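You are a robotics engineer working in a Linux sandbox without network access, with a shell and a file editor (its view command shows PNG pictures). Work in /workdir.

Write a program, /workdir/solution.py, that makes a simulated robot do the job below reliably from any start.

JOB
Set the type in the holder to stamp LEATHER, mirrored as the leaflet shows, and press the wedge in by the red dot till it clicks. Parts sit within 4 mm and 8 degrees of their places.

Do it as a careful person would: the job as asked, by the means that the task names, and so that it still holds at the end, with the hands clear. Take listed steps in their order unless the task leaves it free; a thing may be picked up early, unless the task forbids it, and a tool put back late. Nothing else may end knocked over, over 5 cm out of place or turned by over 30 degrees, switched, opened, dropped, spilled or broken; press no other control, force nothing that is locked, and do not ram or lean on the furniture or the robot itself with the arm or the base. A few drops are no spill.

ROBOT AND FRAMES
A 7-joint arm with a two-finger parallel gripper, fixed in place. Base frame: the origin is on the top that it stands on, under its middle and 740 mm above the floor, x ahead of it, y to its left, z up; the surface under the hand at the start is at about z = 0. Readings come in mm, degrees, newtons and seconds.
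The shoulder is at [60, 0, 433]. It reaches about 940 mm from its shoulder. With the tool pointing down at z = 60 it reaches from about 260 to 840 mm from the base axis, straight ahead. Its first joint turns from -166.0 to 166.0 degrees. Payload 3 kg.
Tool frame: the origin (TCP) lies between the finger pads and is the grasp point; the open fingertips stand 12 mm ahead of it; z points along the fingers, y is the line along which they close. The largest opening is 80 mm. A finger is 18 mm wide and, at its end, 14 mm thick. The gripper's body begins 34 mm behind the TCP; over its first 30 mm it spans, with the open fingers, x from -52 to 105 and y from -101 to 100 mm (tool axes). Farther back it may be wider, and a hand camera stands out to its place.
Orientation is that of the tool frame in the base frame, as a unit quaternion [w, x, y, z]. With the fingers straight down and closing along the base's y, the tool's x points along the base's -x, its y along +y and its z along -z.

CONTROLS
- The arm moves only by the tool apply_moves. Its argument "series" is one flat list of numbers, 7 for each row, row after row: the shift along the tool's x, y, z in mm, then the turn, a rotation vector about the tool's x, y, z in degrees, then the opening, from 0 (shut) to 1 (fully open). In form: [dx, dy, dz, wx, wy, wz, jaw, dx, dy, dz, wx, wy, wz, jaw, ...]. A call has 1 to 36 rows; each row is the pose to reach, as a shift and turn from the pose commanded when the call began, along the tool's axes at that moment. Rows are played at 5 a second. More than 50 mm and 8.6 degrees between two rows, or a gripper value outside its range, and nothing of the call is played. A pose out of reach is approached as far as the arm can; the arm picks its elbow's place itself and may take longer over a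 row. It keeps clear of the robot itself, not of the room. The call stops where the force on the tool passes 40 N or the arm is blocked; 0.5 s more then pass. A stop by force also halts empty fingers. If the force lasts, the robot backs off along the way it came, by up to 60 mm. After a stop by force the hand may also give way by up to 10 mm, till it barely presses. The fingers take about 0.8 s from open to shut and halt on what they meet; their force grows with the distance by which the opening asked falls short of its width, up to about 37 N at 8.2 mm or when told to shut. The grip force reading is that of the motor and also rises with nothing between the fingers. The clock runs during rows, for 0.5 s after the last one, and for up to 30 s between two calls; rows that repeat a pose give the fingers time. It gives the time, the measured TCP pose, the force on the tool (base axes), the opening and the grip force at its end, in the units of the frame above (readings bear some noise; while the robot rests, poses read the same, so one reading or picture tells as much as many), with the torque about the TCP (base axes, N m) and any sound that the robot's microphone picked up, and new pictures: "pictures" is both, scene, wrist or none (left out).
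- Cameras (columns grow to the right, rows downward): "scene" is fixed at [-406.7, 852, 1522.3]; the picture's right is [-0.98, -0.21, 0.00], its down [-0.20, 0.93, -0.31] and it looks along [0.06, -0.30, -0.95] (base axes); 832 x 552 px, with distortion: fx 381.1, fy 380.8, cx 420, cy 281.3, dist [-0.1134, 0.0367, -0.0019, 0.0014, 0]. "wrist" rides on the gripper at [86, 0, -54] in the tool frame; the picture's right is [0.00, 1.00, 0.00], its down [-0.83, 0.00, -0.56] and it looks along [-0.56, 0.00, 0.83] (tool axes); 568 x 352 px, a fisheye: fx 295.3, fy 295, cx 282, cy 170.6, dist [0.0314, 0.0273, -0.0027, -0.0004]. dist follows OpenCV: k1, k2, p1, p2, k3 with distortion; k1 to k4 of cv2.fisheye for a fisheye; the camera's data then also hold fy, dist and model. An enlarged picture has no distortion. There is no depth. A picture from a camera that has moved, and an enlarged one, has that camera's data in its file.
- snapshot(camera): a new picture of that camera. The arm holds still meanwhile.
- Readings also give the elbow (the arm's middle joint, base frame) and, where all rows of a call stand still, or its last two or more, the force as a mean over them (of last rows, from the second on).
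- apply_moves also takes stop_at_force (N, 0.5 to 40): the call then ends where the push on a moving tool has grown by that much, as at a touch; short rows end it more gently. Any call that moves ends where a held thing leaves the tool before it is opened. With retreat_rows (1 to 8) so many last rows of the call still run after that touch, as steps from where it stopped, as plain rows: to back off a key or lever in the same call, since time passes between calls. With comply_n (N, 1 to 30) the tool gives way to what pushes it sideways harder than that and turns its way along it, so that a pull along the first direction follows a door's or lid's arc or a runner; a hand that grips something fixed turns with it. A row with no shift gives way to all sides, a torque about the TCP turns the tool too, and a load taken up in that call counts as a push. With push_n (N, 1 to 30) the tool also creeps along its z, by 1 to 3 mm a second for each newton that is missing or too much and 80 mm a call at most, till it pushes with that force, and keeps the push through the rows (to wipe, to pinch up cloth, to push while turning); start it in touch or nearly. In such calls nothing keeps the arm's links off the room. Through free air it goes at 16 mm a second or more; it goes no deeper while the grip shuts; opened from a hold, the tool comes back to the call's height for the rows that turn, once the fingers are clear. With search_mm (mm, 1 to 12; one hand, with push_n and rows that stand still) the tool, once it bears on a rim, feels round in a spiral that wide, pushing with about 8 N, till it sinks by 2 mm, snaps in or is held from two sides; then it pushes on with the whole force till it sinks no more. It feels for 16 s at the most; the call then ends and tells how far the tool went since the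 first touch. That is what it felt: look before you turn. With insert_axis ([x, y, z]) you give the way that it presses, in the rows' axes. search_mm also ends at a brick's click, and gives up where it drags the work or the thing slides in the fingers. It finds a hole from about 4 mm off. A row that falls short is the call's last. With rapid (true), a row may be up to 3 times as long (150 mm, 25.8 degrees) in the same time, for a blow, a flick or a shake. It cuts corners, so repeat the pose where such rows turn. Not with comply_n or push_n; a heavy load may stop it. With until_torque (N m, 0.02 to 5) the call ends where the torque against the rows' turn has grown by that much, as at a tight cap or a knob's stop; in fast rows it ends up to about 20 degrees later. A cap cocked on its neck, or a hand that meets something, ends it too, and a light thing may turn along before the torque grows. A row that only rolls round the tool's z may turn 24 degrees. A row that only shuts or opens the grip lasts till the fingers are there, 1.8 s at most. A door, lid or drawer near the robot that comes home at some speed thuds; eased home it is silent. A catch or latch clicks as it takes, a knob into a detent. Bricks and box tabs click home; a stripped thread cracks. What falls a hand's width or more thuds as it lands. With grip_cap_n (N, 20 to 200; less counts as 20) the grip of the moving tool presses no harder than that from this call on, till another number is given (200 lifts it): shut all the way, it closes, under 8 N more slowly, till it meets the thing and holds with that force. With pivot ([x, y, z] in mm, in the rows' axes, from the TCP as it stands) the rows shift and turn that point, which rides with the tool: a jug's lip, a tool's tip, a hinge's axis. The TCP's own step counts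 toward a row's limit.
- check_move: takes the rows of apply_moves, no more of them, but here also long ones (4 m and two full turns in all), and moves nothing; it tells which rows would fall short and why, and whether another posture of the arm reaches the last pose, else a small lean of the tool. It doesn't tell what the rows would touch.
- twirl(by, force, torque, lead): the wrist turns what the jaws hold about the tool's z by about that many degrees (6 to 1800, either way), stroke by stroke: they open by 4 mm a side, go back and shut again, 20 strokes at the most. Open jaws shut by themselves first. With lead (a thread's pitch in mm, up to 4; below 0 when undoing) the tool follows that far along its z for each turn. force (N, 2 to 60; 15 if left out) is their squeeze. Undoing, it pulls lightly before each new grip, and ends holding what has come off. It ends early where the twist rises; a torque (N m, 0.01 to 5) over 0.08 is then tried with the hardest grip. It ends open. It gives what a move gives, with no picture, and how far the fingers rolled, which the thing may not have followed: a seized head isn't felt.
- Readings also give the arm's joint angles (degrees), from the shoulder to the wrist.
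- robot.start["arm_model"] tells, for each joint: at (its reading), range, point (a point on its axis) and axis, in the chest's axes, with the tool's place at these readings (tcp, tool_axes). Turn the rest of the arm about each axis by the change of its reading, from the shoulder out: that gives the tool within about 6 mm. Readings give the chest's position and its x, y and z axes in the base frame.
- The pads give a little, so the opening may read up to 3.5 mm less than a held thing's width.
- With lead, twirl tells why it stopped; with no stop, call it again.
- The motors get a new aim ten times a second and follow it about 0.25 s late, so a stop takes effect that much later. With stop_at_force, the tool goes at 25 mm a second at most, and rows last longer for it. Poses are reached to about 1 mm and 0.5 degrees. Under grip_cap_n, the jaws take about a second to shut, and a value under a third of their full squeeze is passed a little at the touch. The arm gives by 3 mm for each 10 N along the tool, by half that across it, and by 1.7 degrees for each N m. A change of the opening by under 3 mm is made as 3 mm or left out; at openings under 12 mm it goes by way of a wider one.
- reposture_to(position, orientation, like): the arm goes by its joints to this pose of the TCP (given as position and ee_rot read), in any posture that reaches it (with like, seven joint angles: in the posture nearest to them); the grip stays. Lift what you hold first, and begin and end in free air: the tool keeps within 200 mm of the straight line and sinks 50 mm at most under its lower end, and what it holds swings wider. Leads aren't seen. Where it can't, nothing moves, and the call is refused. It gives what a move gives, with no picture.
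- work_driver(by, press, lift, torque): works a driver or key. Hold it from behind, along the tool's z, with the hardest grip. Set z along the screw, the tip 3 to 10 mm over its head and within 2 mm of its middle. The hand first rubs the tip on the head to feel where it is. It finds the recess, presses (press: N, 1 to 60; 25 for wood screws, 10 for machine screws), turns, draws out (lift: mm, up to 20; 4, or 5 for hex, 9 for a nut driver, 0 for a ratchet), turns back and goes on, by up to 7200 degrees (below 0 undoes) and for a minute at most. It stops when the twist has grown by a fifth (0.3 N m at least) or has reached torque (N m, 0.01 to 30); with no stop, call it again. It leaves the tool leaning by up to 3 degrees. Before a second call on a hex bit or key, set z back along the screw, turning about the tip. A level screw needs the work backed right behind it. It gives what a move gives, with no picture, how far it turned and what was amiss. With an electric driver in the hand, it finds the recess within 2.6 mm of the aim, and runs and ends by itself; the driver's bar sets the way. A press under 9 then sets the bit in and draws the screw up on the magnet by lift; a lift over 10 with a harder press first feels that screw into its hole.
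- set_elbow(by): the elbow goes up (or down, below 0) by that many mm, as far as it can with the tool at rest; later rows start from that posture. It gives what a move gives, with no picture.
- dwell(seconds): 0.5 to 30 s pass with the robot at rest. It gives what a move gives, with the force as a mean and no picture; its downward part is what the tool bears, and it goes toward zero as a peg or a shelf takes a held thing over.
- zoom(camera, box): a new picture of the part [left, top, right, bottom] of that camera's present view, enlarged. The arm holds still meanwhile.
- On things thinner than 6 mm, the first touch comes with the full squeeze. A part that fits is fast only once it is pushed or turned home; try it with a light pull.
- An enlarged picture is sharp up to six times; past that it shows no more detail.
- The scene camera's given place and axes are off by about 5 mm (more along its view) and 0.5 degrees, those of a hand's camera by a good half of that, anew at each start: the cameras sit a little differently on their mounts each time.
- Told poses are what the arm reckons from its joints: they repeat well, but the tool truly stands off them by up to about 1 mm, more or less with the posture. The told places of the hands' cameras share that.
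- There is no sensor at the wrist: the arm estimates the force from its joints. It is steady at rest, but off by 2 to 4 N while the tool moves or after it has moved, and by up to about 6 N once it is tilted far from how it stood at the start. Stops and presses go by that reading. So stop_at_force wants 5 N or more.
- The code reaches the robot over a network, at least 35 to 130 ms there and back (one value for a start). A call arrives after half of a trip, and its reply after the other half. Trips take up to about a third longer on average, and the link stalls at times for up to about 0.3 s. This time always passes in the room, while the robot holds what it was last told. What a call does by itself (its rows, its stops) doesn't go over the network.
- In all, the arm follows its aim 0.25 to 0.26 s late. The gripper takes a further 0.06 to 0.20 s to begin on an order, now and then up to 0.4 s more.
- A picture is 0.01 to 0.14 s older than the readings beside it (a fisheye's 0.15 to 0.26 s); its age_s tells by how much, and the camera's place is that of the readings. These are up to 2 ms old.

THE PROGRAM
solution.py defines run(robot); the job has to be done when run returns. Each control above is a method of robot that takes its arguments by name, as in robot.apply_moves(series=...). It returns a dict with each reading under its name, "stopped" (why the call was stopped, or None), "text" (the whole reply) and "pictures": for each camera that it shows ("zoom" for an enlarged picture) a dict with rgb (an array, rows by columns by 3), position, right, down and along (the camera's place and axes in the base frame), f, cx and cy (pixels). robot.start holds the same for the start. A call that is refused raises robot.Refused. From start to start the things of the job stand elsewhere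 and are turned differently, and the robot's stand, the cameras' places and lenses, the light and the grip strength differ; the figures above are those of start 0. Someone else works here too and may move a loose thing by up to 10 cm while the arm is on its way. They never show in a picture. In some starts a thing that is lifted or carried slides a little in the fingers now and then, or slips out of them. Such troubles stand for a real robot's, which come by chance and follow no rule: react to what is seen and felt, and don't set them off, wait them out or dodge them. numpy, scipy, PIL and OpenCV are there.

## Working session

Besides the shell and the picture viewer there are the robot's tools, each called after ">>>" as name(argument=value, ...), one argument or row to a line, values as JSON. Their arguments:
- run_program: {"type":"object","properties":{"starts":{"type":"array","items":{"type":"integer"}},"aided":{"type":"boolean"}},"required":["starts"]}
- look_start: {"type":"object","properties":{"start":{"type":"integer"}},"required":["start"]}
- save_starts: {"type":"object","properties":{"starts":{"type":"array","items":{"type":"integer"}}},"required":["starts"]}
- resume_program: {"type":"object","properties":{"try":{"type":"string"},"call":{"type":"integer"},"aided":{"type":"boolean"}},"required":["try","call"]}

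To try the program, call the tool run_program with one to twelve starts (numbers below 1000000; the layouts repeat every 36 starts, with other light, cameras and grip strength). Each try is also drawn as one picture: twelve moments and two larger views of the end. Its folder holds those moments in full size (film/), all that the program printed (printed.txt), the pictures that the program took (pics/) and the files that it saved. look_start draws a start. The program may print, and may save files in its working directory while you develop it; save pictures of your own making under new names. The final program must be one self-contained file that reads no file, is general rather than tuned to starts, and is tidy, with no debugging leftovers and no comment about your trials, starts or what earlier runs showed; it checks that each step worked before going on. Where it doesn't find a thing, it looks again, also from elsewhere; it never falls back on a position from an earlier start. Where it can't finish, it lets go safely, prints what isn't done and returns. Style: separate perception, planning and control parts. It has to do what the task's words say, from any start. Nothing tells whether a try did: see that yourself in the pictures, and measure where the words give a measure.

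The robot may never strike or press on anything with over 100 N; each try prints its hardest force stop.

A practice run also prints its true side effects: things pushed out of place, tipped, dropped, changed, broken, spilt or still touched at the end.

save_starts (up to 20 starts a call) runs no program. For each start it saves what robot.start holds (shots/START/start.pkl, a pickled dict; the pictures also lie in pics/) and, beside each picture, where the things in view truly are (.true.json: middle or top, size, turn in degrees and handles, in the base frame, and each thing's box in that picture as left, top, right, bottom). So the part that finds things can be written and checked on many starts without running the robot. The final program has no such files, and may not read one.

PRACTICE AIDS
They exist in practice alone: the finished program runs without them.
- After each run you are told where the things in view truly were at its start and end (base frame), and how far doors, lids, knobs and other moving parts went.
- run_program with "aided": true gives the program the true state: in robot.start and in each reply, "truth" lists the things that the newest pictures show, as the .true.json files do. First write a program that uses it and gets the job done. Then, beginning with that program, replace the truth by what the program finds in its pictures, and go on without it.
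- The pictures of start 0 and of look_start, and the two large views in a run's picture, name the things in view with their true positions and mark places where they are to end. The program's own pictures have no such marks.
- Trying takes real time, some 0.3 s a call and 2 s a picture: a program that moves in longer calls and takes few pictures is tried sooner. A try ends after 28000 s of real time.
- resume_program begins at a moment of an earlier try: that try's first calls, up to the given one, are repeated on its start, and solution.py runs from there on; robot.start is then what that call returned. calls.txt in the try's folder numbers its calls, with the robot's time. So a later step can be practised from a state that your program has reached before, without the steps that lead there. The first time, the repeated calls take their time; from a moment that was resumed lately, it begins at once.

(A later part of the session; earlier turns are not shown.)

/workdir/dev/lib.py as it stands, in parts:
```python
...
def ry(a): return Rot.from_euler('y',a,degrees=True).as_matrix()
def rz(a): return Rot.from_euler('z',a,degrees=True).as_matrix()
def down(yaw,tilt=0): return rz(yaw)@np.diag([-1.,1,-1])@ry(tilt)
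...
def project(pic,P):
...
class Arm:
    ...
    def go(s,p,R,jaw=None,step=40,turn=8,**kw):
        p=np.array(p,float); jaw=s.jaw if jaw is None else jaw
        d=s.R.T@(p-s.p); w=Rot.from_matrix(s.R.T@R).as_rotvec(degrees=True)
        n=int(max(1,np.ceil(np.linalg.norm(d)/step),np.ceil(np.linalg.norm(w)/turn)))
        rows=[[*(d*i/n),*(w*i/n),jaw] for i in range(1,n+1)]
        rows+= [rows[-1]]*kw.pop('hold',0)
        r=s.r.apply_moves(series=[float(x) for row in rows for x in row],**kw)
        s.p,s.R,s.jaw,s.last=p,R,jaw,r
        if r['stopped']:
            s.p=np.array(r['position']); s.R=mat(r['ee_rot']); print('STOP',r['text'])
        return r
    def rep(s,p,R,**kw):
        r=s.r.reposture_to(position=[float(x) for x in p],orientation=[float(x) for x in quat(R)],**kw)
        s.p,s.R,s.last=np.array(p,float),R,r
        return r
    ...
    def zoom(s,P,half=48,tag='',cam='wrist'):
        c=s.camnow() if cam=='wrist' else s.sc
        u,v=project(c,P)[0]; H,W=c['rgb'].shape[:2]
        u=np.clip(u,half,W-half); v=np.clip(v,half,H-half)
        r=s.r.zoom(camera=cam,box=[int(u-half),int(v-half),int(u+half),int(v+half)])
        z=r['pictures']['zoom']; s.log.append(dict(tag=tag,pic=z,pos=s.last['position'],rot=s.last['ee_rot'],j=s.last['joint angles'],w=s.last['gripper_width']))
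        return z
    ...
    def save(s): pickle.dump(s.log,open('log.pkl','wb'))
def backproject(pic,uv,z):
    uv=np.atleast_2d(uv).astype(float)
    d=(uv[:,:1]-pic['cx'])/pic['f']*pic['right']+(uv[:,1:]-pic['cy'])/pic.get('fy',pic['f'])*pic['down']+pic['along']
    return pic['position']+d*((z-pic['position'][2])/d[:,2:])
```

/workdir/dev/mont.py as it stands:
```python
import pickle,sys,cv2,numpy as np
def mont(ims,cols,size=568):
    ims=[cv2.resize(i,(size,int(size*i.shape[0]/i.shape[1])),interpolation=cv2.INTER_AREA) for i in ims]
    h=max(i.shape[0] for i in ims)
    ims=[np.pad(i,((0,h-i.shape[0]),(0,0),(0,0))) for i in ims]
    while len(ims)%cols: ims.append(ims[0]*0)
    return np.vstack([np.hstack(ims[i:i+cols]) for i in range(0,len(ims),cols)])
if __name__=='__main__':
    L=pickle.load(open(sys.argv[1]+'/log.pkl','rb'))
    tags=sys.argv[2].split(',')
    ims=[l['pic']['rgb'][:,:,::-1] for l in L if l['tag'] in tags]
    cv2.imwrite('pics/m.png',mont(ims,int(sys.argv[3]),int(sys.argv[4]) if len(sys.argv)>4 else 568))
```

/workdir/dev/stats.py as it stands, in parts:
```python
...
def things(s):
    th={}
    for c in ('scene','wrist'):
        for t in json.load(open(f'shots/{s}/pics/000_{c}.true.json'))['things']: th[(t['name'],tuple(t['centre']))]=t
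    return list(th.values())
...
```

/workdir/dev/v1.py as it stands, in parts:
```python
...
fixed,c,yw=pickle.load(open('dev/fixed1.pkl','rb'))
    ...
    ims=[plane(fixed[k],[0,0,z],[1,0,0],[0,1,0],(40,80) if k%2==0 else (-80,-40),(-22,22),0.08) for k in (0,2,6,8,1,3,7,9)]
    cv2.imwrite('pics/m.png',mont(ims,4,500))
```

View /workdir/pics/m1.png

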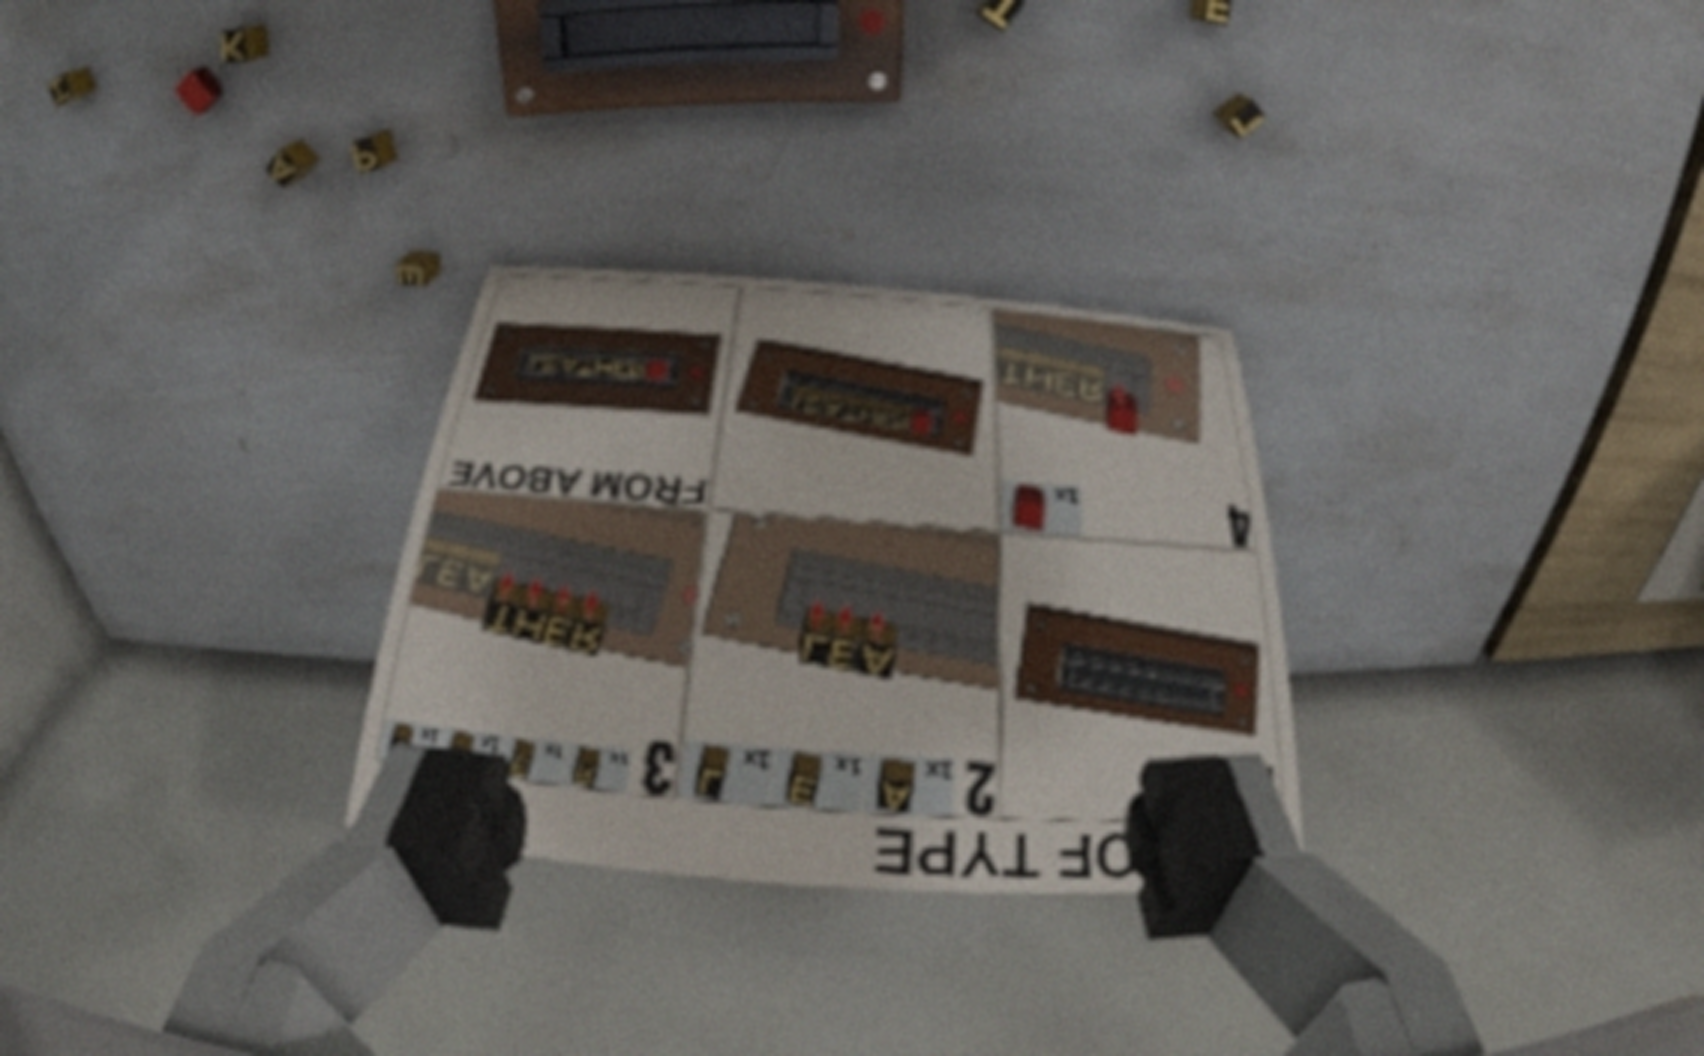

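```bash
cd /workdir; cat > dev/leaf.py <<'E'
import sys; sys.path.insert(0,'dev')
from stats import *
from mont import mont
import v1
def ld(p):
    pic={k:np.array(v) if isinstance(v,list) else v for k,v in json.load(open(p+'.json')).items()}; pic['rgb']=cv2.imread(p+'.png')[...,::-1].copy(); return pic
def board(pic,c,yaw):
    X,Y=np.meshgrid(np.arange(-240,240,0.5),np.arange(350,-20,-0.5)); e=np.array([0,193,265])/np.hypot(193,265)
    P=(X.reshape(-1,1)*[1,0,0]+Y.reshape(-1,1)*e+[0,-96.5,0])@rz(yaw).T+[c[0],c[1],0]
    uv=project(pic,P).astype(np.float32).reshape(*X.shape,2)
    im=cv2.remap(pic['rgb'],uv[...,0],uv[...,1],cv2.INTER_CUBIC)[...,::-1].copy()
    for x in range(-200,201,50):
        for y in range(0,351,50):
            p=(int((x+240)*2),int((350-y)*2)); cv2.circle(im,p,2,(0,255,0),-1)
            if y==0 or x==-200: cv2.putText(im,f'{x},{y}',p,0,0.45,(0,255,255),1)
    return im
ims=[board(ld('runs/004_start0/pics/003_wrist'),(481,102),-95),board(ld('shots/13/pics/000_wrist'),*[(t['centre'],t['yaw']) for t in things(13) if 'leaf' in t['name']][0])]
cv2.imwrite('pics/m.png',np.hstack(ims))
E
python3 dev/leaf.py
```

```text
(no output)
```

View /workdir/pics/m.png

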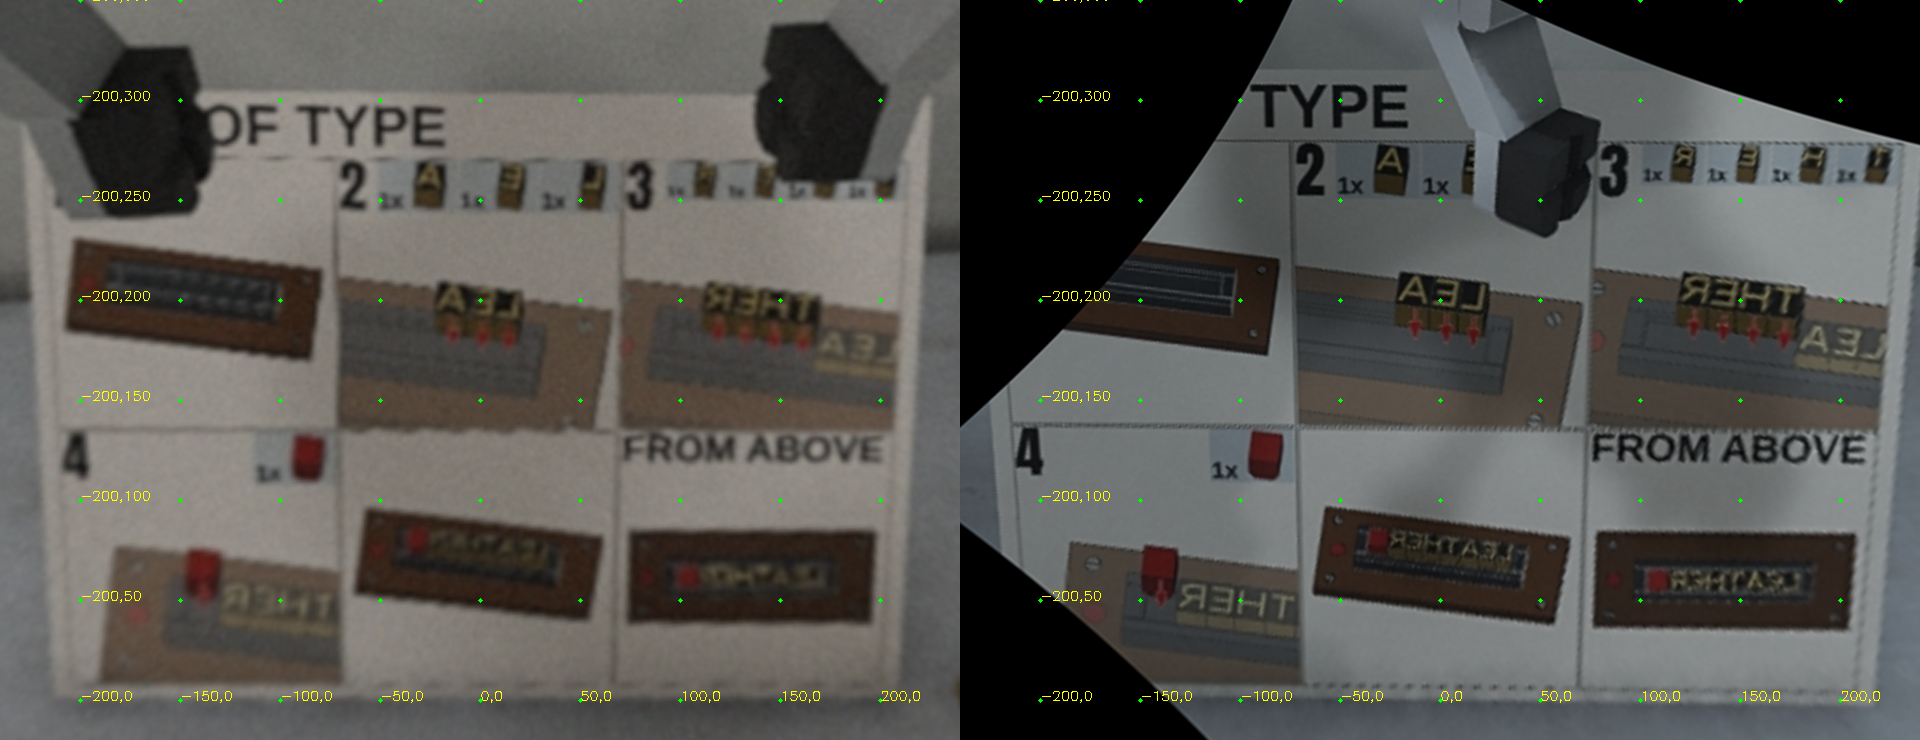

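```bash
cd /workdir; sed -i 's/e=np.array(\[0,193,265\])\/np.hypot(193,265)/e=np.array([0,np.sin(np.radians(28)),np.cos(np.radians(28))])/; s/\[0,-96.5,0\]/[0,-96.5,2]/' dev/leaf.py; python3 dev/leaf.py
```

```text
(no output)
```

View /workdir/pics/m.png

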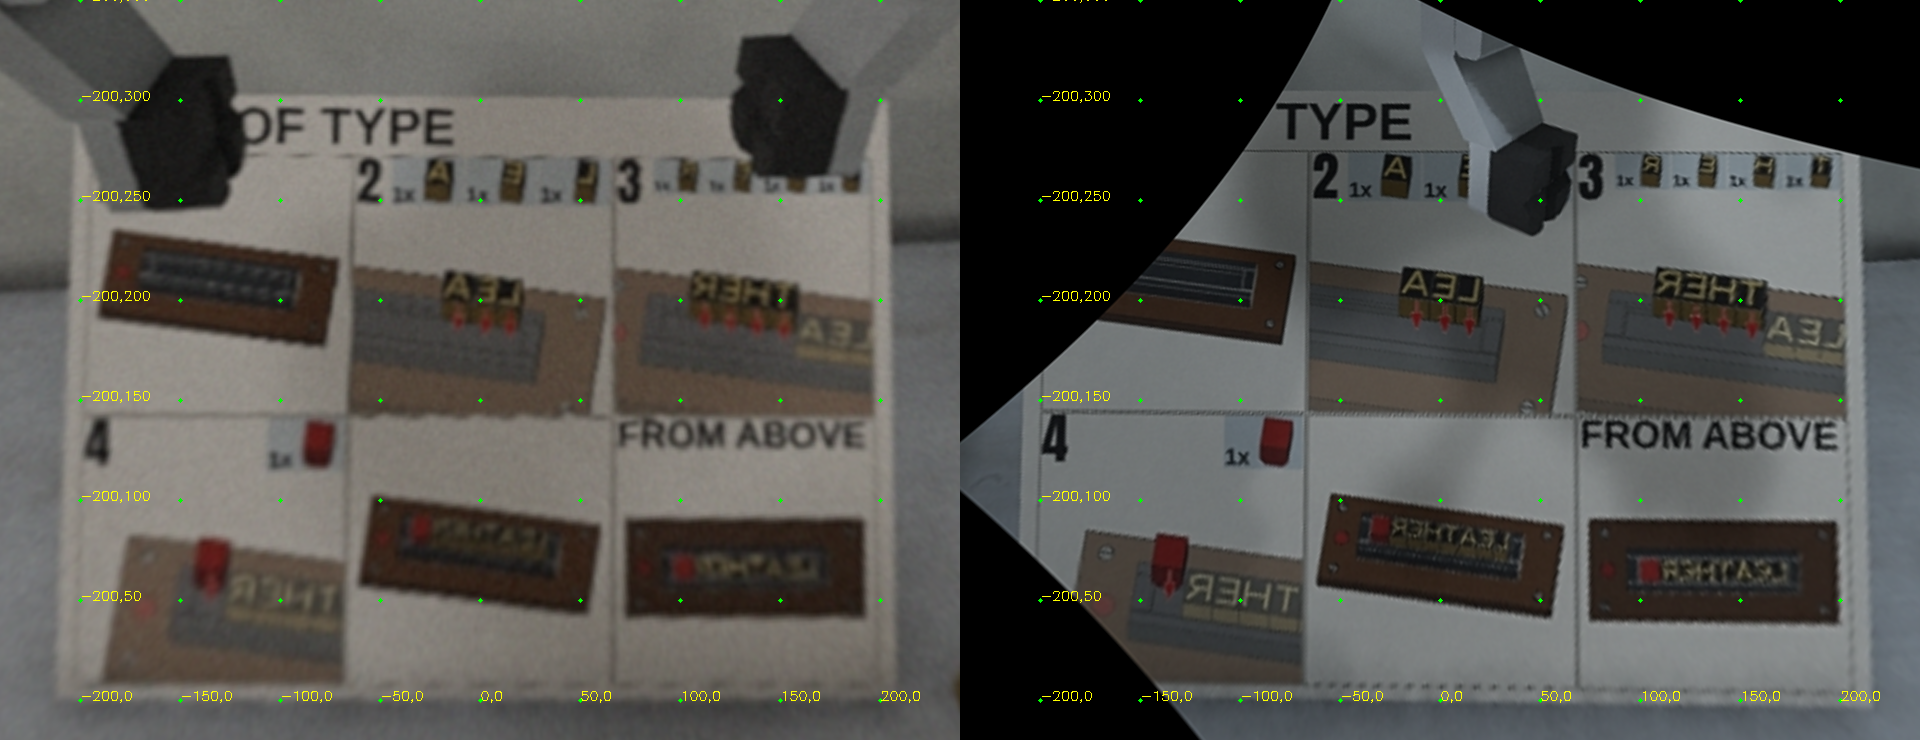

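```bash
cd /workdir; cat > dev/e3.py <<'E'
def brief(r): return (r['position'],r['ft_force'],r['gripper_width'],r['grip_force'],r['stopped'])
def run(robot):
    a=Arm(robot)
    a.go([400,-330,120],down(-45),jaw=0.35)
    for tilt in (0,-22,-30,-40,45,55,65,75):
        yaw=-45 if tilt<=0 else 135
        if tilt==45: a.go([400,-330,150],down(45))
        a.go([400,-330,150],down(yaw,tilt))
        a.go([400,-330,70],down(yaw,tilt))
        r=a.go([400,-330,5],down(yaw,tilt),step=2,stop_at_force=5)
        print(tilt,brief(r),r['moment'],r['joint angles'])
        a.zoom([400,-330,60],60,'grip',cam='scene')
        a.go([400,-330,100],down(yaw,tilt))
    a.go([400,-330,150],down(45)); a.go([400,-200,150],down(0))
    for p,yaw,tilt in (([191,57,22],-19,0),([191,57,22],-19,30),([158,144,22],13,40),([890,-60,22],0,0),([890,-60,22],0,-25),([400,0,22],-150,0)):
        R=down(yaw,tilt); d=a.R.T@(np.array(p)-a.p); w=Rot.from_matrix(a.R.T@R).as_rotvec(degrees=True)
        r=robot.check_move(series=[float(x) for x in [*d,*w,0.4]]); print(r)
    a.save()
E
cat dev/lib.py dev/e3.py > solution.py
```

```text
(no output)
```

>>> run_program(
  starts=[1],
  aided=true,
)

```text
start 1: the program ran to its end; ended at 73 s after 50 calls; force stops 0; side effects: none; picture: runs/008_start1/film.png
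truly, at the start (base frame, mm): letter l type middle [371.0, 31.0, 12.0], turned 150.0 degrees; letter e type middle [391.0, 93.0, 12.0], turned -172.0 degrees; letter a type middle [623.0, -127.0, 12.0], turned 130.0 degrees; letter t type middle [290.0, -21.0, 12.0], turned -12.0 degrees; letter h type middle [697.0, -440.0, 12.0], turned -80.0 degrees; letter e type middle [570.0, -225.0, 12.0], turned -31.0 degrees; letter r type middle [290.0, 119.0, 12.0], turned -13.0 degrees; locking wedge middle [680.0, -236.0, 8.0], turned -73.0 degrees; letter k type middle [601.0, -283.0, 12.0], turned -51.0 degrees; letter p type middle [601.0, -184.0, 12.0], turned -40.0 degrees
truly, at the end (base frame, mm): letter l type middle [371.0, 31.0, 12.0], turned 150.0 degrees; letter e type middle [391.0, 93.0, 12.0], turned -172.0 degrees; letter a type middle [623.0, -127.0, 12.0], turned 130.0 degrees; letter t type middle [290.0, -21.0, 12.0], turned -12.0 degrees; letter h type middle [697.0, -440.0, 12.0], turned -80.0 degrees; letter e type middle [570.0, -225.0, 12.0], turned -31.0 degrees; letter r type middle [290.0, 119.0, 12.0], turned -13.0 degrees; locking wedge middle [680.0, -236.0, 8.0], turned -73.0 degrees
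tilt': 90, 'foot_top_z': [0.0, 16.0]}], 'pictures': {}}
{'stopped': None, 'text': 'every row is in reach', 'every row is in reach': '', 'truth': [{'name': 'letter l type', 'centre': [371.0, 31.0, 12.0], 'size': [12.0, 18.0, 23.0], 'yaw': 150.0, 'tilt': 0, 'foot_top_z': [0.0, 23.0]}, {'name': 'letter e type', 'centre': [391.0, 93.0, 12.0], 'size': [14.0, 18.0, 23.0], 'yaw': -172.0, 'tilt': 0, 'foot_top_z': [0.0, 23.0]}, {'name': 'letter a type', 'centre': [623.0, -127.0, 12.0], 'size': [16.0, 18.0, 23.0], 'yaw': 130.0, 'tilt': 0, 'foot_top_z': [0.0, 23.0]}, {'name': 'letter t type', 'centre': [290.0, -21.0, 12.0], 'size': [14.0, 18.0, 23.0], 'yaw': -12.0, 'tilt': 0, 'foot_top_z': [0.0, 23.0]}, {'name': 'letter h type', 'centre': [697.0, -440.0, 12.0], 'size': [16.0, 18.0, 23.0], 'yaw': -80.0, 'tilt': 0, 'foot_top_z': [0.0, 23.0]}, {'name': 'letter e type', 'centre': [570.0, -225.0, 12.0], 'size': [14.0, 18.0, 23.0], 'yaw': -31.0, 'tilt': 0, 'foot_top_z': [0.0, 23.0]}, {'name': 'letter r type', 'centre': [290.0, 119.0, 12.0], 'size': [15.0, 18.0, 23.0], 'yaw': -13.0, 'tilt': 0, 'foot_top_z': [0.0, 23.0]}, {'name': 'locking wedge', 'centre': [680.0, -236.0, 8.0], 'size': [16.0, 18.0, 21.0], 'yaw': -73.0, 'tilt': 90, 'foot_top_z': [0.0, 16.0]}], 'pictures': {}}
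{'stopped': None, 'text': 'every row is in reach', 'every row is in reach': '', 'truth': [{'name': 'letter l type', 'centre': [371.0, 31.0, 12.0], 'size': [12.0, 18.0, 23.0], 'yaw': 150.0, 'tilt': 0, 'foot_top_z': [0.0, 23.0]}, {'name': 'letter e type', 'centre': [391.0, 93.0, 12.0], 'size': [14.0, 18.0, 23.0], 'yaw': -172.0, 'tilt': 0, 'foot_top_z': [0.0, 23.0]}, {'name': 'letter a type', 'centre': [623.0, -127.0, 12.0], 'size': [16.0, 18.0, 23.0], 'yaw': 130.0, 'tilt': 0, 'foot_top_z': [0.0, 23.0]}, {'name': 'letter t type', 'centre': [290.0, -21.0, 12.0], 'size': [14.0, 18.0, 23.0], 'yaw': -12.0, 'tilt': 0, 'foot_top_z': [0.0, 23.0]}, {'name': 'letter h type', 'centre': [697.0, -440.0, 12.0], 'size': [16.0, 18.0, 23.0], 'yaw': -80.0, 'tilt': 0, 'foot_top_z': [0.0, 23.0]}, {'name': 'letter e type', 'centre': [570.0, -225.0, 12.0], 'size': [14.0, 18.0, 23.0], 'yaw': -31.0, 'tilt': 0, 'foot_top_z': [0.0, 23.0]}, {'name': 'letter r type', 'centre': [290.0, 119.0, 12.0], 'size': [15.0, 18.0, 23.0], 'yaw': -13.0, 'tilt': 0, 'foot_top_z': [0.0, 23.0]}, {'name': 'locking wedge', 'centre': [680.0, -236.0, 8.0], 'size': [16.0, 18.0, 21.0], 'yaw': -73.0, 'tilt': 90, 'foot_top_z': [0.0, 16.0]}], 'pictures': {}}
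```

```bash
cd /workdir; sed "s/'truth'.*//" runs/008_start1/printed.txt | grep -vE '^(t:|position|ee_rot|ft_force|moment|gripper_w|grip_f|joint|elbow|chest)'; python3 dev/mont.py runs/008_start1 grip 4 480
```

```text
STOP t: 10.5
stopped in row 32: the force on the tool changed by as much as was asked; the commanded pose now lies on the row's line, as far along as the tool got
0 ([400.4, -330.2, 12.7], [0.9, -0.8, -0.5], 28.1, 0.1, "stopped in row 32: the force on the tool changed by as much as was asked; the commanded pose now lies on the row's line, as far along as the tool got") [-0.18, -0.04, 0.02] [-42.6, 45.0, -0.6, 131.6, 5.0, 3.4, -3.1]
STOP t: 20.4
stopped in row 30: the force on the tool changed by as much as was asked; the commanded pose now lies on the row's line, as far along as the tool got
-22 ([399.5, -330.0, 14.7], [1.3, 0.2, -1.4], 28.1, 0.1, "stopped in row 30: the force on the tool changed by as much as was asked; the commanded pose now lies on the row's line, as far along as the tool got") [-0.32, -0.09, -0.17] [-45.9, 51.2, 2.4, 138.4, 3.9, -31.4, -3.2]
-30 ([400.5, -330.2, 135.9], [0.9, -2.1, -1.1], 28.1, 0.1, None) [-0.31, -0.09, -0.11] [-45.1, 31.3, 1.6, 151.9, 2.4, -32.9, -1.4]
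-40 ([402.2, -332.0, 235.1], [1.1, -2.6, -1.8], 28.1, 0.0, None) [-0.38, -0.09, 0.05] [-41.1, 14.8, -3.1, 159.7, -0.5, -32.9, 1.7]
45 ([402.2, -331.9, 235.3], [-0.1, -2.6, -2.1], 28.1, 0.1, None) [-0.28, -0.19, -0.01] [49.7, -37.0, -105.9, 146.3, -142.2, 26.4, -69.9]
55 ([402.5, -331.3, 235.5], [-0.1, -3.8, -3.0], 28.1, 0.0, None) [-0.43, -0.22, 0.22] [46.9, -41.7, -104.1, 149.9, -159.2, 35.6, -58.8]
65 ([404.3, -333.1, 279.6], [-0.1, -4.3, -3.3], 28.1, 0.0, None) [-0.67, -0.45, 0.27] [32.6, -72.0, -100.4, 156.2, -163.9, 47.8, -85.6]
75 ([407.1, -334.2, 362.1], [0.5, -4.3, -3.7], 28.1, 0.0, None) [-0.63, -0.34, 0.15] [27.0, -75.7, -90.4, 159.1, -163.7, 48.2, -87.1]
{'stopped': None, 'text': "would fall short: row 1 (row 1: the arm would meet the robot's body; short by 43.0 mm and 2.0 degrees; no clear posture reaches the last pose from here; it does with the tool turned by [-7.0, 13.0, 1.0] degrees about the base axes)", 'would fall short': "row 1 (row 1: the arm would meet the robot's body; short by 43.0 mm and 2.0 degrees; no clear posture reaches the last pose from here; it does with the tool turned by [-7.0, 13.0, 1.0] degrees about the base axes)", 
{'stopped': None, 'text': 'every row is in reach', 'every row is in reach': '', 
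{'stopped': None, 'text': 'every row is in reach', 'every row is in reach': '', 
{'stopped': None, 'text': 'would fall short: row 1 (row 1: joint 1 at its end (1 is at the shoulder); short by 64.0 mm and 0.0 degrees; no clear posture reaches the last pose from here; it does with the tool turned by [0.0, -30.0, -1.0] degrees about the base axes)', 'would fall short': 'row 1 (row 1: joint 1 at its end (1 is at the shoulder); short by 64.0 mm and 0.0 degrees; no clear posture reaches the last pose from here; it does with the tool turned by [0.0, -30.0, -1.0] degrees about the base axes)', 
{'stopped': None, 'text': 'every row is in reach', 'every row is in reach': '', 
{'stopped': None, 'text': 'every row is in reach', 'every row is in reach': '', 
```

View /workdir/pics/m.png

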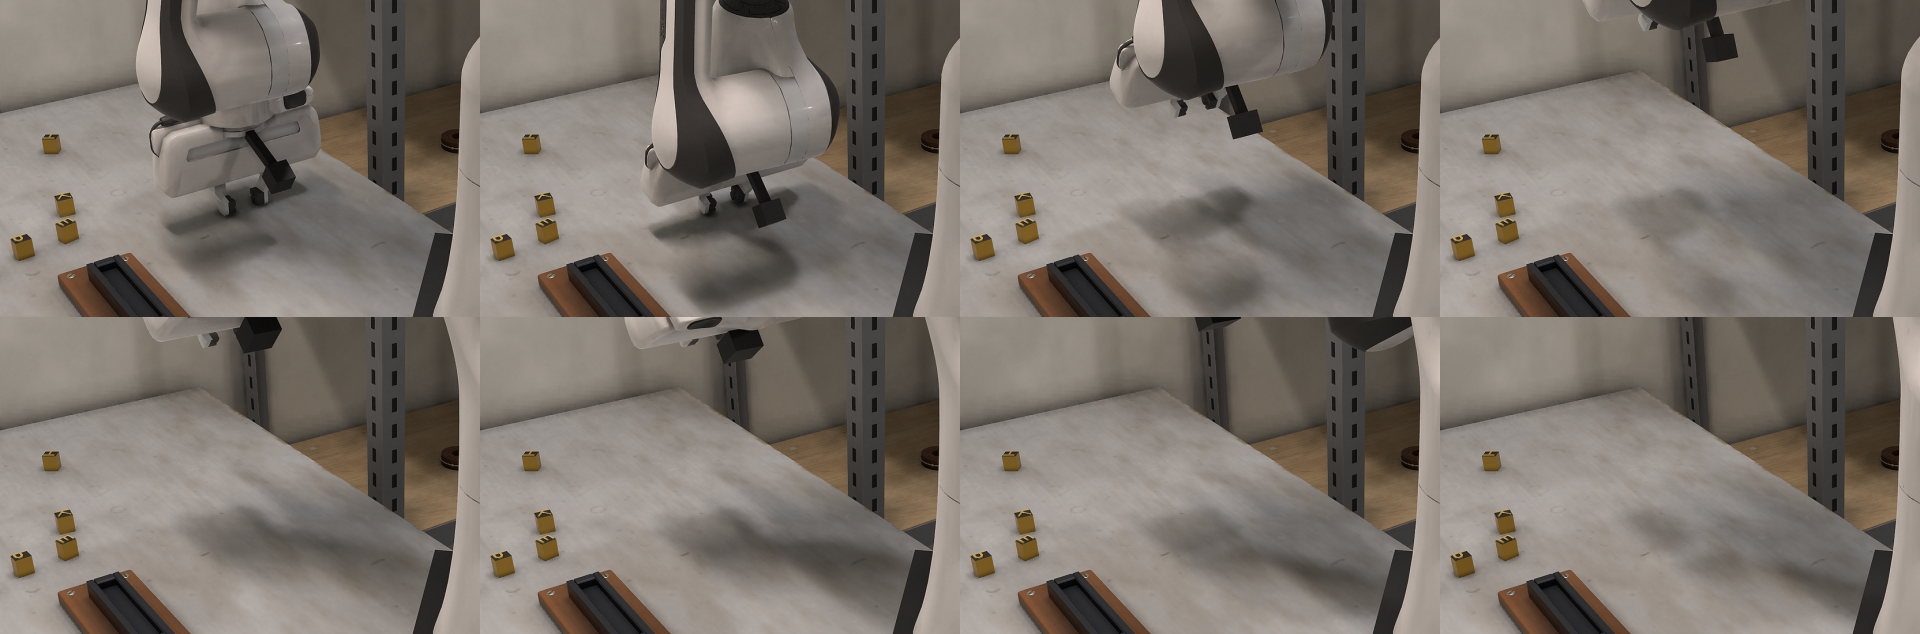

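```bash
cd /workdir; python3 - <<'E'
import sys,json; sys.path.insert(0,'dev')
from lib import *
pic={k:np.array(v) if isinstance(v,list) else v for k,v in json.load(open('runs/005_start0/pics/013_zoom.json')).items()}
P=backproject(pic,[(112,207),(365,208),(111,291),(365,291)],12.3); print(P,P.mean(0))
E
cat > dev/e4.py <<'E'
def run(robot):
    a=Arm(robot)
    a.go([330,-150,330],down(0)); a.go([320,48,250],down(0))
    def chk(p,R):
        d=a.R.T@(np.array(p)-a.p); w=Rot.from_matrix(a.R.T@R).as_rotvec(degrees=True)
        return robot.check_move(series=[float(x) for x in [*d,*w,0.3]])['text'].replace('would fall short: row 1 (row 1: ','').replace('degrees','d')
    for yaw in (90,-90):
        a.go([320,48,200],down(0)); r=a.go([300,48,130],down(yaw)); print(r['joint angles'])
        for x in (246,252,260,270):
            for y in (-5,100):
                print(yaw,x,y,chk([x,y,44],down(yaw)))
        for roll in (3,6,10):
            print(yaw,'roll',roll,chk([246,48,44],ry(roll)@down(yaw)))
E
cat dev/lib.py dev/e4.py > solution.py
```

```text
[[216.30477143 -63.87143868  12.3       ]
 [217.47605783 111.37749487  12.3       ]
 [274.50785394 -64.68174344  12.3       ]
 [274.91601665 111.21920604  12.3       ]] [245.80117496  23.5108797   12.3       ]
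```

>>> run_program(
  starts=[0],
)

```text
start 0: the program ran to its end; ended at 17 s after 28 calls; force stops 0; side effects: none; picture: runs/009_start0/film.png
truly, at the start (base frame, mm): letter l type middle [279.0, 298.0, 12.0], turned 44.0 degrees; letter e type middle [190.0, 269.0, 12.0], turned -145.0 degrees; letter a type middle [296.0, -210.0, 12.0], turned -144.0 degrees; letter t type middle [236.0, 170.0, 12.0], turned -124.0 degrees; letter h type middle [225.0, -362.0, 12.0], turned -167.0 degrees; letter e type middle [364.0, -142.0, 12.0], turned 171.0 degrees; letter r type middle [130.0, 343.0, 12.0], turned 13.0 degrees; locking wedge middle [246.0, -265.0, 8.0], turned 30.0 degrees; letter p type middle [295.0, -155.0, 12.0], turned -85.0 degrees; stamp leaflet middle [481.0, 102.0, 133.0], turned -95.0 degrees; letter k type middle [225.0, -225.0, 12.0], turned -96.0 degrees
truly, at the end (base frame, mm): letter a type middle [296.0, -210.0, 12.0], turned -144.0 degrees; letter t type middle [236.0, 170.0, 12.0], turned -124.0 degrees; letter h type middle [225.0, -362.0, 12.0], turned -167.0 degrees; letter e type middle [364.0, -142.0, 12.0], turned 171.0 degrees; letter r type middle [130.0, 343.0, 12.0], turned 13.0 degrees; locking wedge middle [246.0, -265.0, 8.0], turned 30.0 degrees; stamp leaflet middle [481.0, 102.0, 133.0], turned -95.0 degrees; letter p type middle [295.0, -155.0, 12.0], turned -85.0 degrees; letter k type middle [225.0, -225.0, 12.0], turned -96.0 degrees
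[-58.2, -70.2, 108.6, 172.8, 105.9, 68.3, -141.0]
90 246 -5 the arm would meet the robot's body; short by 30.0 mm and 0.0 d; no clear posture reaches the last pose from here; it does with the tool turned by [-11.0, 11.0, 0.0] d about the base axes)
90 246 100 the arm would meet the robot's body; short by 4.0 mm and 0.0 d; no clear posture reaches the last pose from here; it does with the tool turned by [-11.0, 11.0, 0.0] d about the base axes)
90 252 -5 the arm would meet the robot's body; short by 11.0 mm and 0.0 d; no clear posture reaches the last pose from here; it does with the tool turned by [-11.0, 11.0, 0.0] d about the base axes)
90 252 100 every row is in reach
90 260 -5 every row is in reach
90 260 100 every row is in reach
90 270 -5 every row is in reach
90 270 100 every row is in reach
90 roll 3 the arm would meet the robot's body; short by 28.0 mm and 1.0 d; no clear posture reaches the last pose from here; it does with the tool turned by [-11.0, 11.0, 1.0] d about the base axes)
90 roll 6 the arm would meet the robot's body; short by 20.0 mm and 1.0 d; no clear posture reaches the last pose from here; it does with the tool turned by [-11.0, 11.0, 1.0] d about the base axes)
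90 roll 10 the arm would meet the robot's body; short by 4.0 mm and 0.0 d; no clear posture reaches the last pose from here; it does with the tool turned by [-15.0, 0.0, 3.0] d about the base axes)
[-60.8, -62.6, 107.8, 172.4, 103.8, 60.5, 38.0]
-90 246 -5 the arm would meet the robot's body; short by 18.0 mm and 0.0 d; no clear posture reaches the last pose from here; it does with the tool turned by [0.0, 15.0, 0.0] d about the base axes)
-90 246 100 the arm would meet the robot's body; short by 4.0 mm and 0.0 d; no clear posture reaches the last pose from here; it does with the tool turned by [0.0, 15.0, 0.0] d about the base axes)
-90 252 -5 every row is in reach
-90 252 100 every row is in reach
-90 260 -5 every row is in reach
-90 260 100 every row is in reach
-90 270 -5 every row is in reach
-90 270 100 every row is in reach
-90 roll 3 the arm would meet the robot's body; short by 13.0 mm and 0.0 d; no clear posture reaches the last pose from here; it does with the tool turned by [0.0, 15.0, 0.0] d about the base axes)
-90 roll 6 every row is in reach
-90 roll 10 every row is in reach
```

```bash
cd /workdir; cat > src/00_base.py <<'E'
"""Set a line of brass type in its holder and lock it with the wedge.

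The file has five parts: geometry and models, perception, planning, control and the job itself.
Lengths are in mm and angles in degrees; a pose is a 4 x 4 matrix in the base frame.
"""
import itertools
from dataclasses import dataclass

import cv2
import numpy as np
from scipy import ndimage
from scipy.optimize import least_squares, minimize
from scipy.spatial.transform import Rotation

WORD = "LEATHER"
WEDGE = "wedge"


class Setback(Exception):
    """A step did not work, but a fresh look and another attempt may still do it."""


class GiveUp(Exception):
    """The job cannot be finished."""


# ======================================================================================
# Geometry and models
# ======================================================================================

def pose(rotation=None, position=(0, 0, 0)):
    matrix = np.eye(4)
    if rotation is not None:
        matrix[:3, :3] = rotation
    matrix[:3, 3] = position
    return matrix


def shift(x=0.0, y=0.0, z=0.0):
    return pose(position=(x, y, z))


def turn(axis, degrees):
    return pose(Rotation.from_euler(axis, degrees, degrees=True).as_matrix())


def flat_pose(x, y, yaw, z=0.0):
    return shift(x, y, z) @ turn("z", yaw)


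def from_vector(six):
    """The pose that a shift and a rotation vector describe."""
    return pose(Rotation.from_rotvec(six[3:], degrees=True).as_matrix(), six[:3])


def to_vector(matrix):
    return np.r_[matrix[:3, 3], Rotation.from_matrix(matrix[:3, :3]).as_rotvec(degrees=True)]


def inverse(matrix):
    return pose(matrix[:3, :3].T, -matrix[:3, :3].T @ matrix[:3, 3])


def carry(matrix, points):
    """Points given in a pose's frame, in the frame that the pose is given in."""
    return np.asarray(points, float) @ matrix[:3, :3].T + matrix[:3, 3]


def heading(vector):
    return np.degrees(np.arctan2(vector[1], vector[0]))


def wrap(degrees):
    return (degrees + 180.0) % 360.0 - 180.0


def gap_between(first, second):
    """How far two poses lie apart: (mm, degrees)."""
    six = to_vector(inverse(first) @ second)
    return np.linalg.norm(six[:3]), np.linalg.norm(six[3:])


def box_corners(low, high):
    return np.array(list(itertools.product(*zip(low, high))), float)


def tool_pose(position, yaw, tilt=0.0):
    """Fingers down and the hand camera facing along yaw; a positive tilt raises the camera."""
    return shift(*position) @ turn("z", yaw) @ turn("y", 180.0 + tilt)


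# The holder: origin on the table under its middle, x from the red dot to the line's first letter.
PLATE_HALF = (99.0, 40.0)
PLATE_TOP = 12.0
SCREWS = np.array([(x, y, 12.3) for x in (-88.0, 88.0) for y in (-29.0, 29.0)])
SCREW_RADIUS = 4.0
DOT = np.array([-85.0, 0.0, 12.3])
DOT_RADIUS = 6.0
RAIL_HALF = (69.0, 17.0)
RAIL_TOP = 31.2
CHANNEL_HALF = (59.5, 9.5)
CHANNEL_FLOOR = 22.2

# A part: origin in the middle of its foot, x along the line, y towards the top of its letter.
DEPTH = 18.0
BODY_HEIGHT = 21.0
FACE_HEIGHT = 23.0
WEDGE_FOOT = 10.0
WEDGE_TAPER = 6.0
WIDTHS = {"L": 12.5, "E": 13.5, "A": 16.5, "T": 14.5, "H": 15.5, "R": 15.0,
          "F": 13.0, "P": 14.0, "K": 16.0, WEDGE: 16.0}

# The letters as they are cast, mirrored: the middle lines of their strokes.
STROKE = 2.4
GLYPHS = {
    "L": [[(3.85, 7.4), (3.85, -6.2), (-5.05, -6.2)]],
    "E": [[(-5.55, 6.2), (4.35, 6.2), (4.35, -6.2), (-5.55, -6.2)], [(4.35, 0), (-4.3, 0)]],
    "A": [[(-6.25, -7.25), (-0.45, 6.5), (0.45, 6.5), (6.25, -7.25)], [(-4.2, -2.8), (4.2, -2.8)]],
    "T": [[(-6.05, 6.2), (6.05, 6.2)], [(0, 6.2), (0, -7.4)]],
    "H": [[(-5.35, 7.4), (-5.35, -7.4)], [(5.35, 7.4), (5.35, -7.4)], [(-5.35, 0), (5.35, 0)]],
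    "R": [[(5.1, -7.4), (5.1, 6.2), (-1.4, 6.2), (-4.5, 4.3), (-4.5, 1.5), (-1.4, -0.35), (5.1, -0.35)],
          [(-0.4, -0.35), (-5.7, -6.9)]],
    "F": [[(-5.3, 6.2), (4.1, 6.2), (4.1, -7.4)], [(4.1, 0), (-4.05, 0)]],
    "P": [[(4.6, -7.4), (4.6, 6.2), (-1.7, 6.2), (-4.55, 4.3), (-4.55, 1.3), (-1.7, -0.6), (4.6, -0.6)]],
    "K": [[(5.6, 7.4), (5.6, -7.4)], [(5.6, -0.7), (-5.8, 6.85)], [(1.7, 1.5), (-6.3, -7.0)]],
}

# The leaflet: origin on the table under the middle of its front edge, y towards its back.
BOARD_HALF = 210.0
BOARD_LENGTH = 303.0
BOARD_LEAN = 29.0
LEAFLET_DEPTH = 193.0
DRAWINGS = [  # shade and outline on the board
    (0.25, [(-186, 236), (-72, 222), (-78, 178), (-192, 192)]),
    (0.25, [(-55, 103), (61, 88), (55, 42), (-61, 57)]),
    (0.25, [(74, 91), (196, 91), (196, 40), (74, 40)]),
    (0.55, [(-65, 217), (63, 202), (55, 143), (-65, 143)]),
    (0.55, [(68, 217), (199, 200), (199, 143), (68, 143)]),
    (0.55, [(-177, 84), (-68, 70), (-68, 8), (-190, 8)]),
]
BOARD = turn("x", 90.0 - BOARD_LEAN)

# The gripper, in the tool frame.
FINGER_TIP = 12.0
FINGER_WIDTH = 18.0
FINGER_THICKNESS = 14.0
FULL_OPENING = 80.0


@dataclass(eq=False)
class Part:
    """A piece of type or the wedge. The name is None for a piece whose letter cannot be seen."""
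    name: str
    pose: np.ndarray
    width: float

    @property
    def height(self):
        return BODY_HEIGHT if self.name == WEDGE else FACE_HEIGHT

    @property
    def centre(self):
        return carry(self.pose, (0, 0, self.height / 2))

    @property
    def upright(self):
        return self.pose[2, 2] > 0.9

    def corners(self):
        """The corners of the box around the part, in its own frame."""
        return box_corners((-self.width / 2, -DEPTH / 2, 0), (self.width / 2, DEPTH / 2, self.height))

    def moved(self, new_pose):
        return Part(self.name, new_pose, self.width)

    def resting(self, rotation, x, y, ground=0.0):
        """The part turned as given, at rest on the ground with its centre over x, y."""
        placed = rotation @ shift(z=-self.height / 2)
        return self.moved(shift(x, y, ground - carry(placed, self.corners())[:, 2].min()) @ placed)


def place_in_line(index):
    """Where along the channel the word's letter of this index stands when the line is closed up."""
    widths = [WIDTHS[letter] for letter in WORD]
    return CHANNEL_HALF[0] - sum(widths[:index]) - widths[index] / 2


E
cat > src/20_kin.py <<'E'
# ======================================================================================
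# Planning
# ======================================================================================

class Chain:
    """The arm's kinematics, for many postures at once."""

    LIMIT_MARGIN = 4.0

    def __init__(self, start):
        model = start["arm_model"]
        chest = np.array(start["chest position"], float)
        self.reference = np.array(model["at"], float)
        self.low, self.high = np.array(model["range"], float).T + [[self.LIMIT_MARGIN], [-self.LIMIT_MARGIN]]
        self.points = np.array(model["point"], float) + chest
        self.axes = np.array(model["axis"], float)
        self.axes /= np.linalg.norm(self.axes, axis=1, keepdims=True)
        self.cross = np.array([np.cross(np.eye(3), axis) for axis in self.axes])
        self.tool = pose(Rotation.from_matrix(np.array(model["tool_axes"]).T).as_matrix(), model["tcp"] + chest)
        self.shoulder = self.points[0]
        self.ball_links, self.ball_centres, self.ball_radii = map(np.array, zip(*self._balls()))

    def _balls(self):
        """Balls that cover the moving links: (link, centre in the reference posture, radius)."""
        wrist, along, across = self.points[4], self.axes[4], self.axes[5]
        up = -self.tool[:3, 2]
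        over_tool = self.tool[:3, 3] + up * np.dot(wrist - self.tool[:3, 3], up)
        yield from ((2, self.points[2] - self.axes[2] * back, 66) for back in (40, 120))
        yield from ((3, self.points[3] + self.axes[3] * side, 66) for side in (-50, 50))
        yield from ((4, wrist - along * back, 62) for back in (230, 300))
        yield from ((4, wrist - along * back + across * 70, 42) for back in (70, 120, 170))
        yield from ((4, wrist + across * side, 56) for side in (0, 35, 70))
        yield from ((5, over_tool + up * rise, 52) for rise in (-25, 35))
        yield 5, (wrist + over_tool) / 2, 56
        yield 6, carry(self.tool, (0, 0, -130)), 46
        yield 6, carry(self.tool, (42, 42, -125)), 34

    def links(self, joints):
        """How each link has moved from the reference posture: rotations and shifts."""
        angles = np.radians(joints - self.reference)[:, :, None, None]
        steps = np.eye(3) + np.sin(angles) * self.cross + (1 - np.cos(angles)) * (self.cross @ self.cross)
        offsets = self.points - np.einsum("njab,jb->nja", steps, self.points)
        for j in range(1, 7):
            offsets[:, j] = offsets[:, j - 1] + np.einsum("nab,nb->na", steps[:, j - 1], offsets[:, j])
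            steps[:, j] = steps[:, j - 1] @ steps[:, j]
        return steps, offsets

    def _tools(self, rotations, offsets):
        last = np.tile(np.eye(4), (len(rotations), 1, 1))
        last[:, :3, :3], last[:, :3, 3] = rotations[:, 6], offsets[:, 6]
        return last @ self.tool

    def tools(self, joints):
        return self._tools(*self.links(np.atleast_2d(joints)))

    def balls(self, joints):
        rotations, offsets = self.links(joints)
        return (np.einsum("nkab,kb->nka", rotations[:, self.ball_links], self.ball_centres)
                + offsets[:, self.ball_links])

    def solve(self, targets, seeds, rounds=40):
        """Postures near the seeds that reach the target poses, and which of them truly do."""
        joints = np.clip(np.array(seeds, float), self.low, self.high)
        lever = 300.0
        reached = np.zeros(len(joints), bool)
        for _ in range(rounds):
            live = np.flatnonzero(~reached)
            rotations, offsets = self.links(joints[live])
            tools = self._tools(rotations, offsets)
            twist = Rotation.from_matrix(targets[live, :3, :3] @ tools[:, :3, :3].transpose(0, 2, 1)).as_rotvec()
            error = np.c_[(targets[live, :3, 3] - tools[:, :3, 3]) / lever, twist]
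            size = np.linalg.norm(error, axis=1)
            reached[live] = size < 0.002
            if reached.all():
                break
            axes = np.einsum("njab,jb->nja", rotations, self.axes)
            points = np.einsum("njab,jb->nja", rotations, self.points) + offsets
            jacobian = np.concatenate([np.cross(axes, tools[:, None, :3, 3] - points) / lever, axes], axis=2)
            damping = np.eye(6) * (1e-4 + 0.05 * size ** 2)[:, None, None]
            for _ in range(2):
                normal = jacobian.transpose(0, 2, 1) @ jacobian + damping
                step = (jacobian @ np.linalg.solve(normal, error[:, :, None]))[:, :, 0]
                jacobian[((joints[live] <= self.low) & (step < 0)) | ((joints[live] >= self.high) & (step > 0))] = 0
            step *= np.minimum(1, 0.35 / (np.abs(step).max(axis=1, keepdims=True) + 1e-9))
            joints[live] = np.clip(joints[live] + np.degrees(step), self.low, self.high)
        return joints, reached

    def seeds(self, targets, forearm_roll):
        """Elbow-up postures that roughly face the targets, with the forearm rolled as given."""
        away = targets[:, :3, 3] - 150 * targets[:, :3, 2] - self.shoulder
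        reach = np.hypot(away[:, 0], away[:, 1])
        joints = np.zeros((len(targets), 7))
        joints[:, 0] = heading(away.T)
        joints[:, 1] = np.interp(reach, (200, 450, 780), (10, 35, 75))
        joints[:, 3] = np.interp(reach, (200, 450, 780), (165, 135, 55))
        joints[:, 4] = forearm_roll
        joints[:, 5] = 30
        relative = self.tools(joints)[:, :3, :3].transpose(0, 2, 1) @ targets[:, :3, :3]
        spin = np.degrees(np.arctan2(relative[:, 1, 0] - relative[:, 0, 1], relative[:, 0, 0] + relative[:, 1, 1]))
        middle = (self.low[6] + self.high[6]) / 2
        joints[:, 6] = middle + wrap(spin - middle)
        return joints


E
cat > dev/e5.py <<'E'
def run(robot):
    a=Arm(robot); ch=Chain(robot.start)
    def hop(p,yaw,tilt,rolls=(0,70,-70,130,-130)):
        T=tool_pose(p,yaw,tilt); Ts=np.array([T]*len(rolls))
        q,ok=ch.solve(Ts,ch.seeds(Ts,np.array(rolls))); q=q[ok][0]
        t0=a.last['t']; q0=np.array(a.last['joint angles'])
        r=a.rep(p,T[:3,:3],like=[float(x) for x in q]); print('hop',q.round(1),r['joint angles'],r['position'],'dt',round(r['t']-t0,2),'dq',np.abs(q-q0).max().round())
        return T
    a.go([400,-330,150],down(-45),jaw=0.35)
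    for p,yaw,tilt in (([520,-420],-45,-25),([520,-420],-45,-35),([520,-420],-45,-45),([330,-250],-45,45),([330,-250],-45,55),([330,-250],-45,65),([330,-250],-45,75)):
        T=hop([*p,100],yaw,tilt)
        a.go([*p,55],T[:3,:3])
        r=a.go([*p,5],T[:3,:3],step=2,stop_at_force=5)
        print(tilt,r['position'],r['ft_force'],r['moment'],r['joint angles'])
        a.zoom([*p,60],60,'grip',cam='scene')
        a.go([*p,110],T[:3,:3])
    T=hop([330,-250,120],-45,0)
    for i in range(6):
        r=a.go([330+0.3*i,-250,120-0.3*i],T[:3,:3]); print(r['position'],r['ee_rot'],r['ft_force'])
    r=robot.dwell(seconds=1); print(r['position'],r['ee_rot'],r['ft_force'])
    r=a.go([330,-250,40],T[:3,:3]); print(r['position'],r['ee_rot'],r['ft_force'],r['joint angles'])
    r=robot.dwell(seconds=1); print(r['position'],r['ee_rot'],r['ft_force'])
    r=a.go([330,-250,150],T[:3,:3])
    r=a.go([750,-550,150],T[:3,:3]); print(r['text'])
    r=a.go(a.p+[0,0,10],T[:3,:3]); print(r['position'])
    a.save()
E
cat src/00_base.py src/20_kin.py dev/lib.py dev/e5.py > solution.py; sed -i "s/print('STOP',r\['text'\])/print('STOP',r['stopped'][:40])/" dev/lib.py solution.py
```

```text
(no output)
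```

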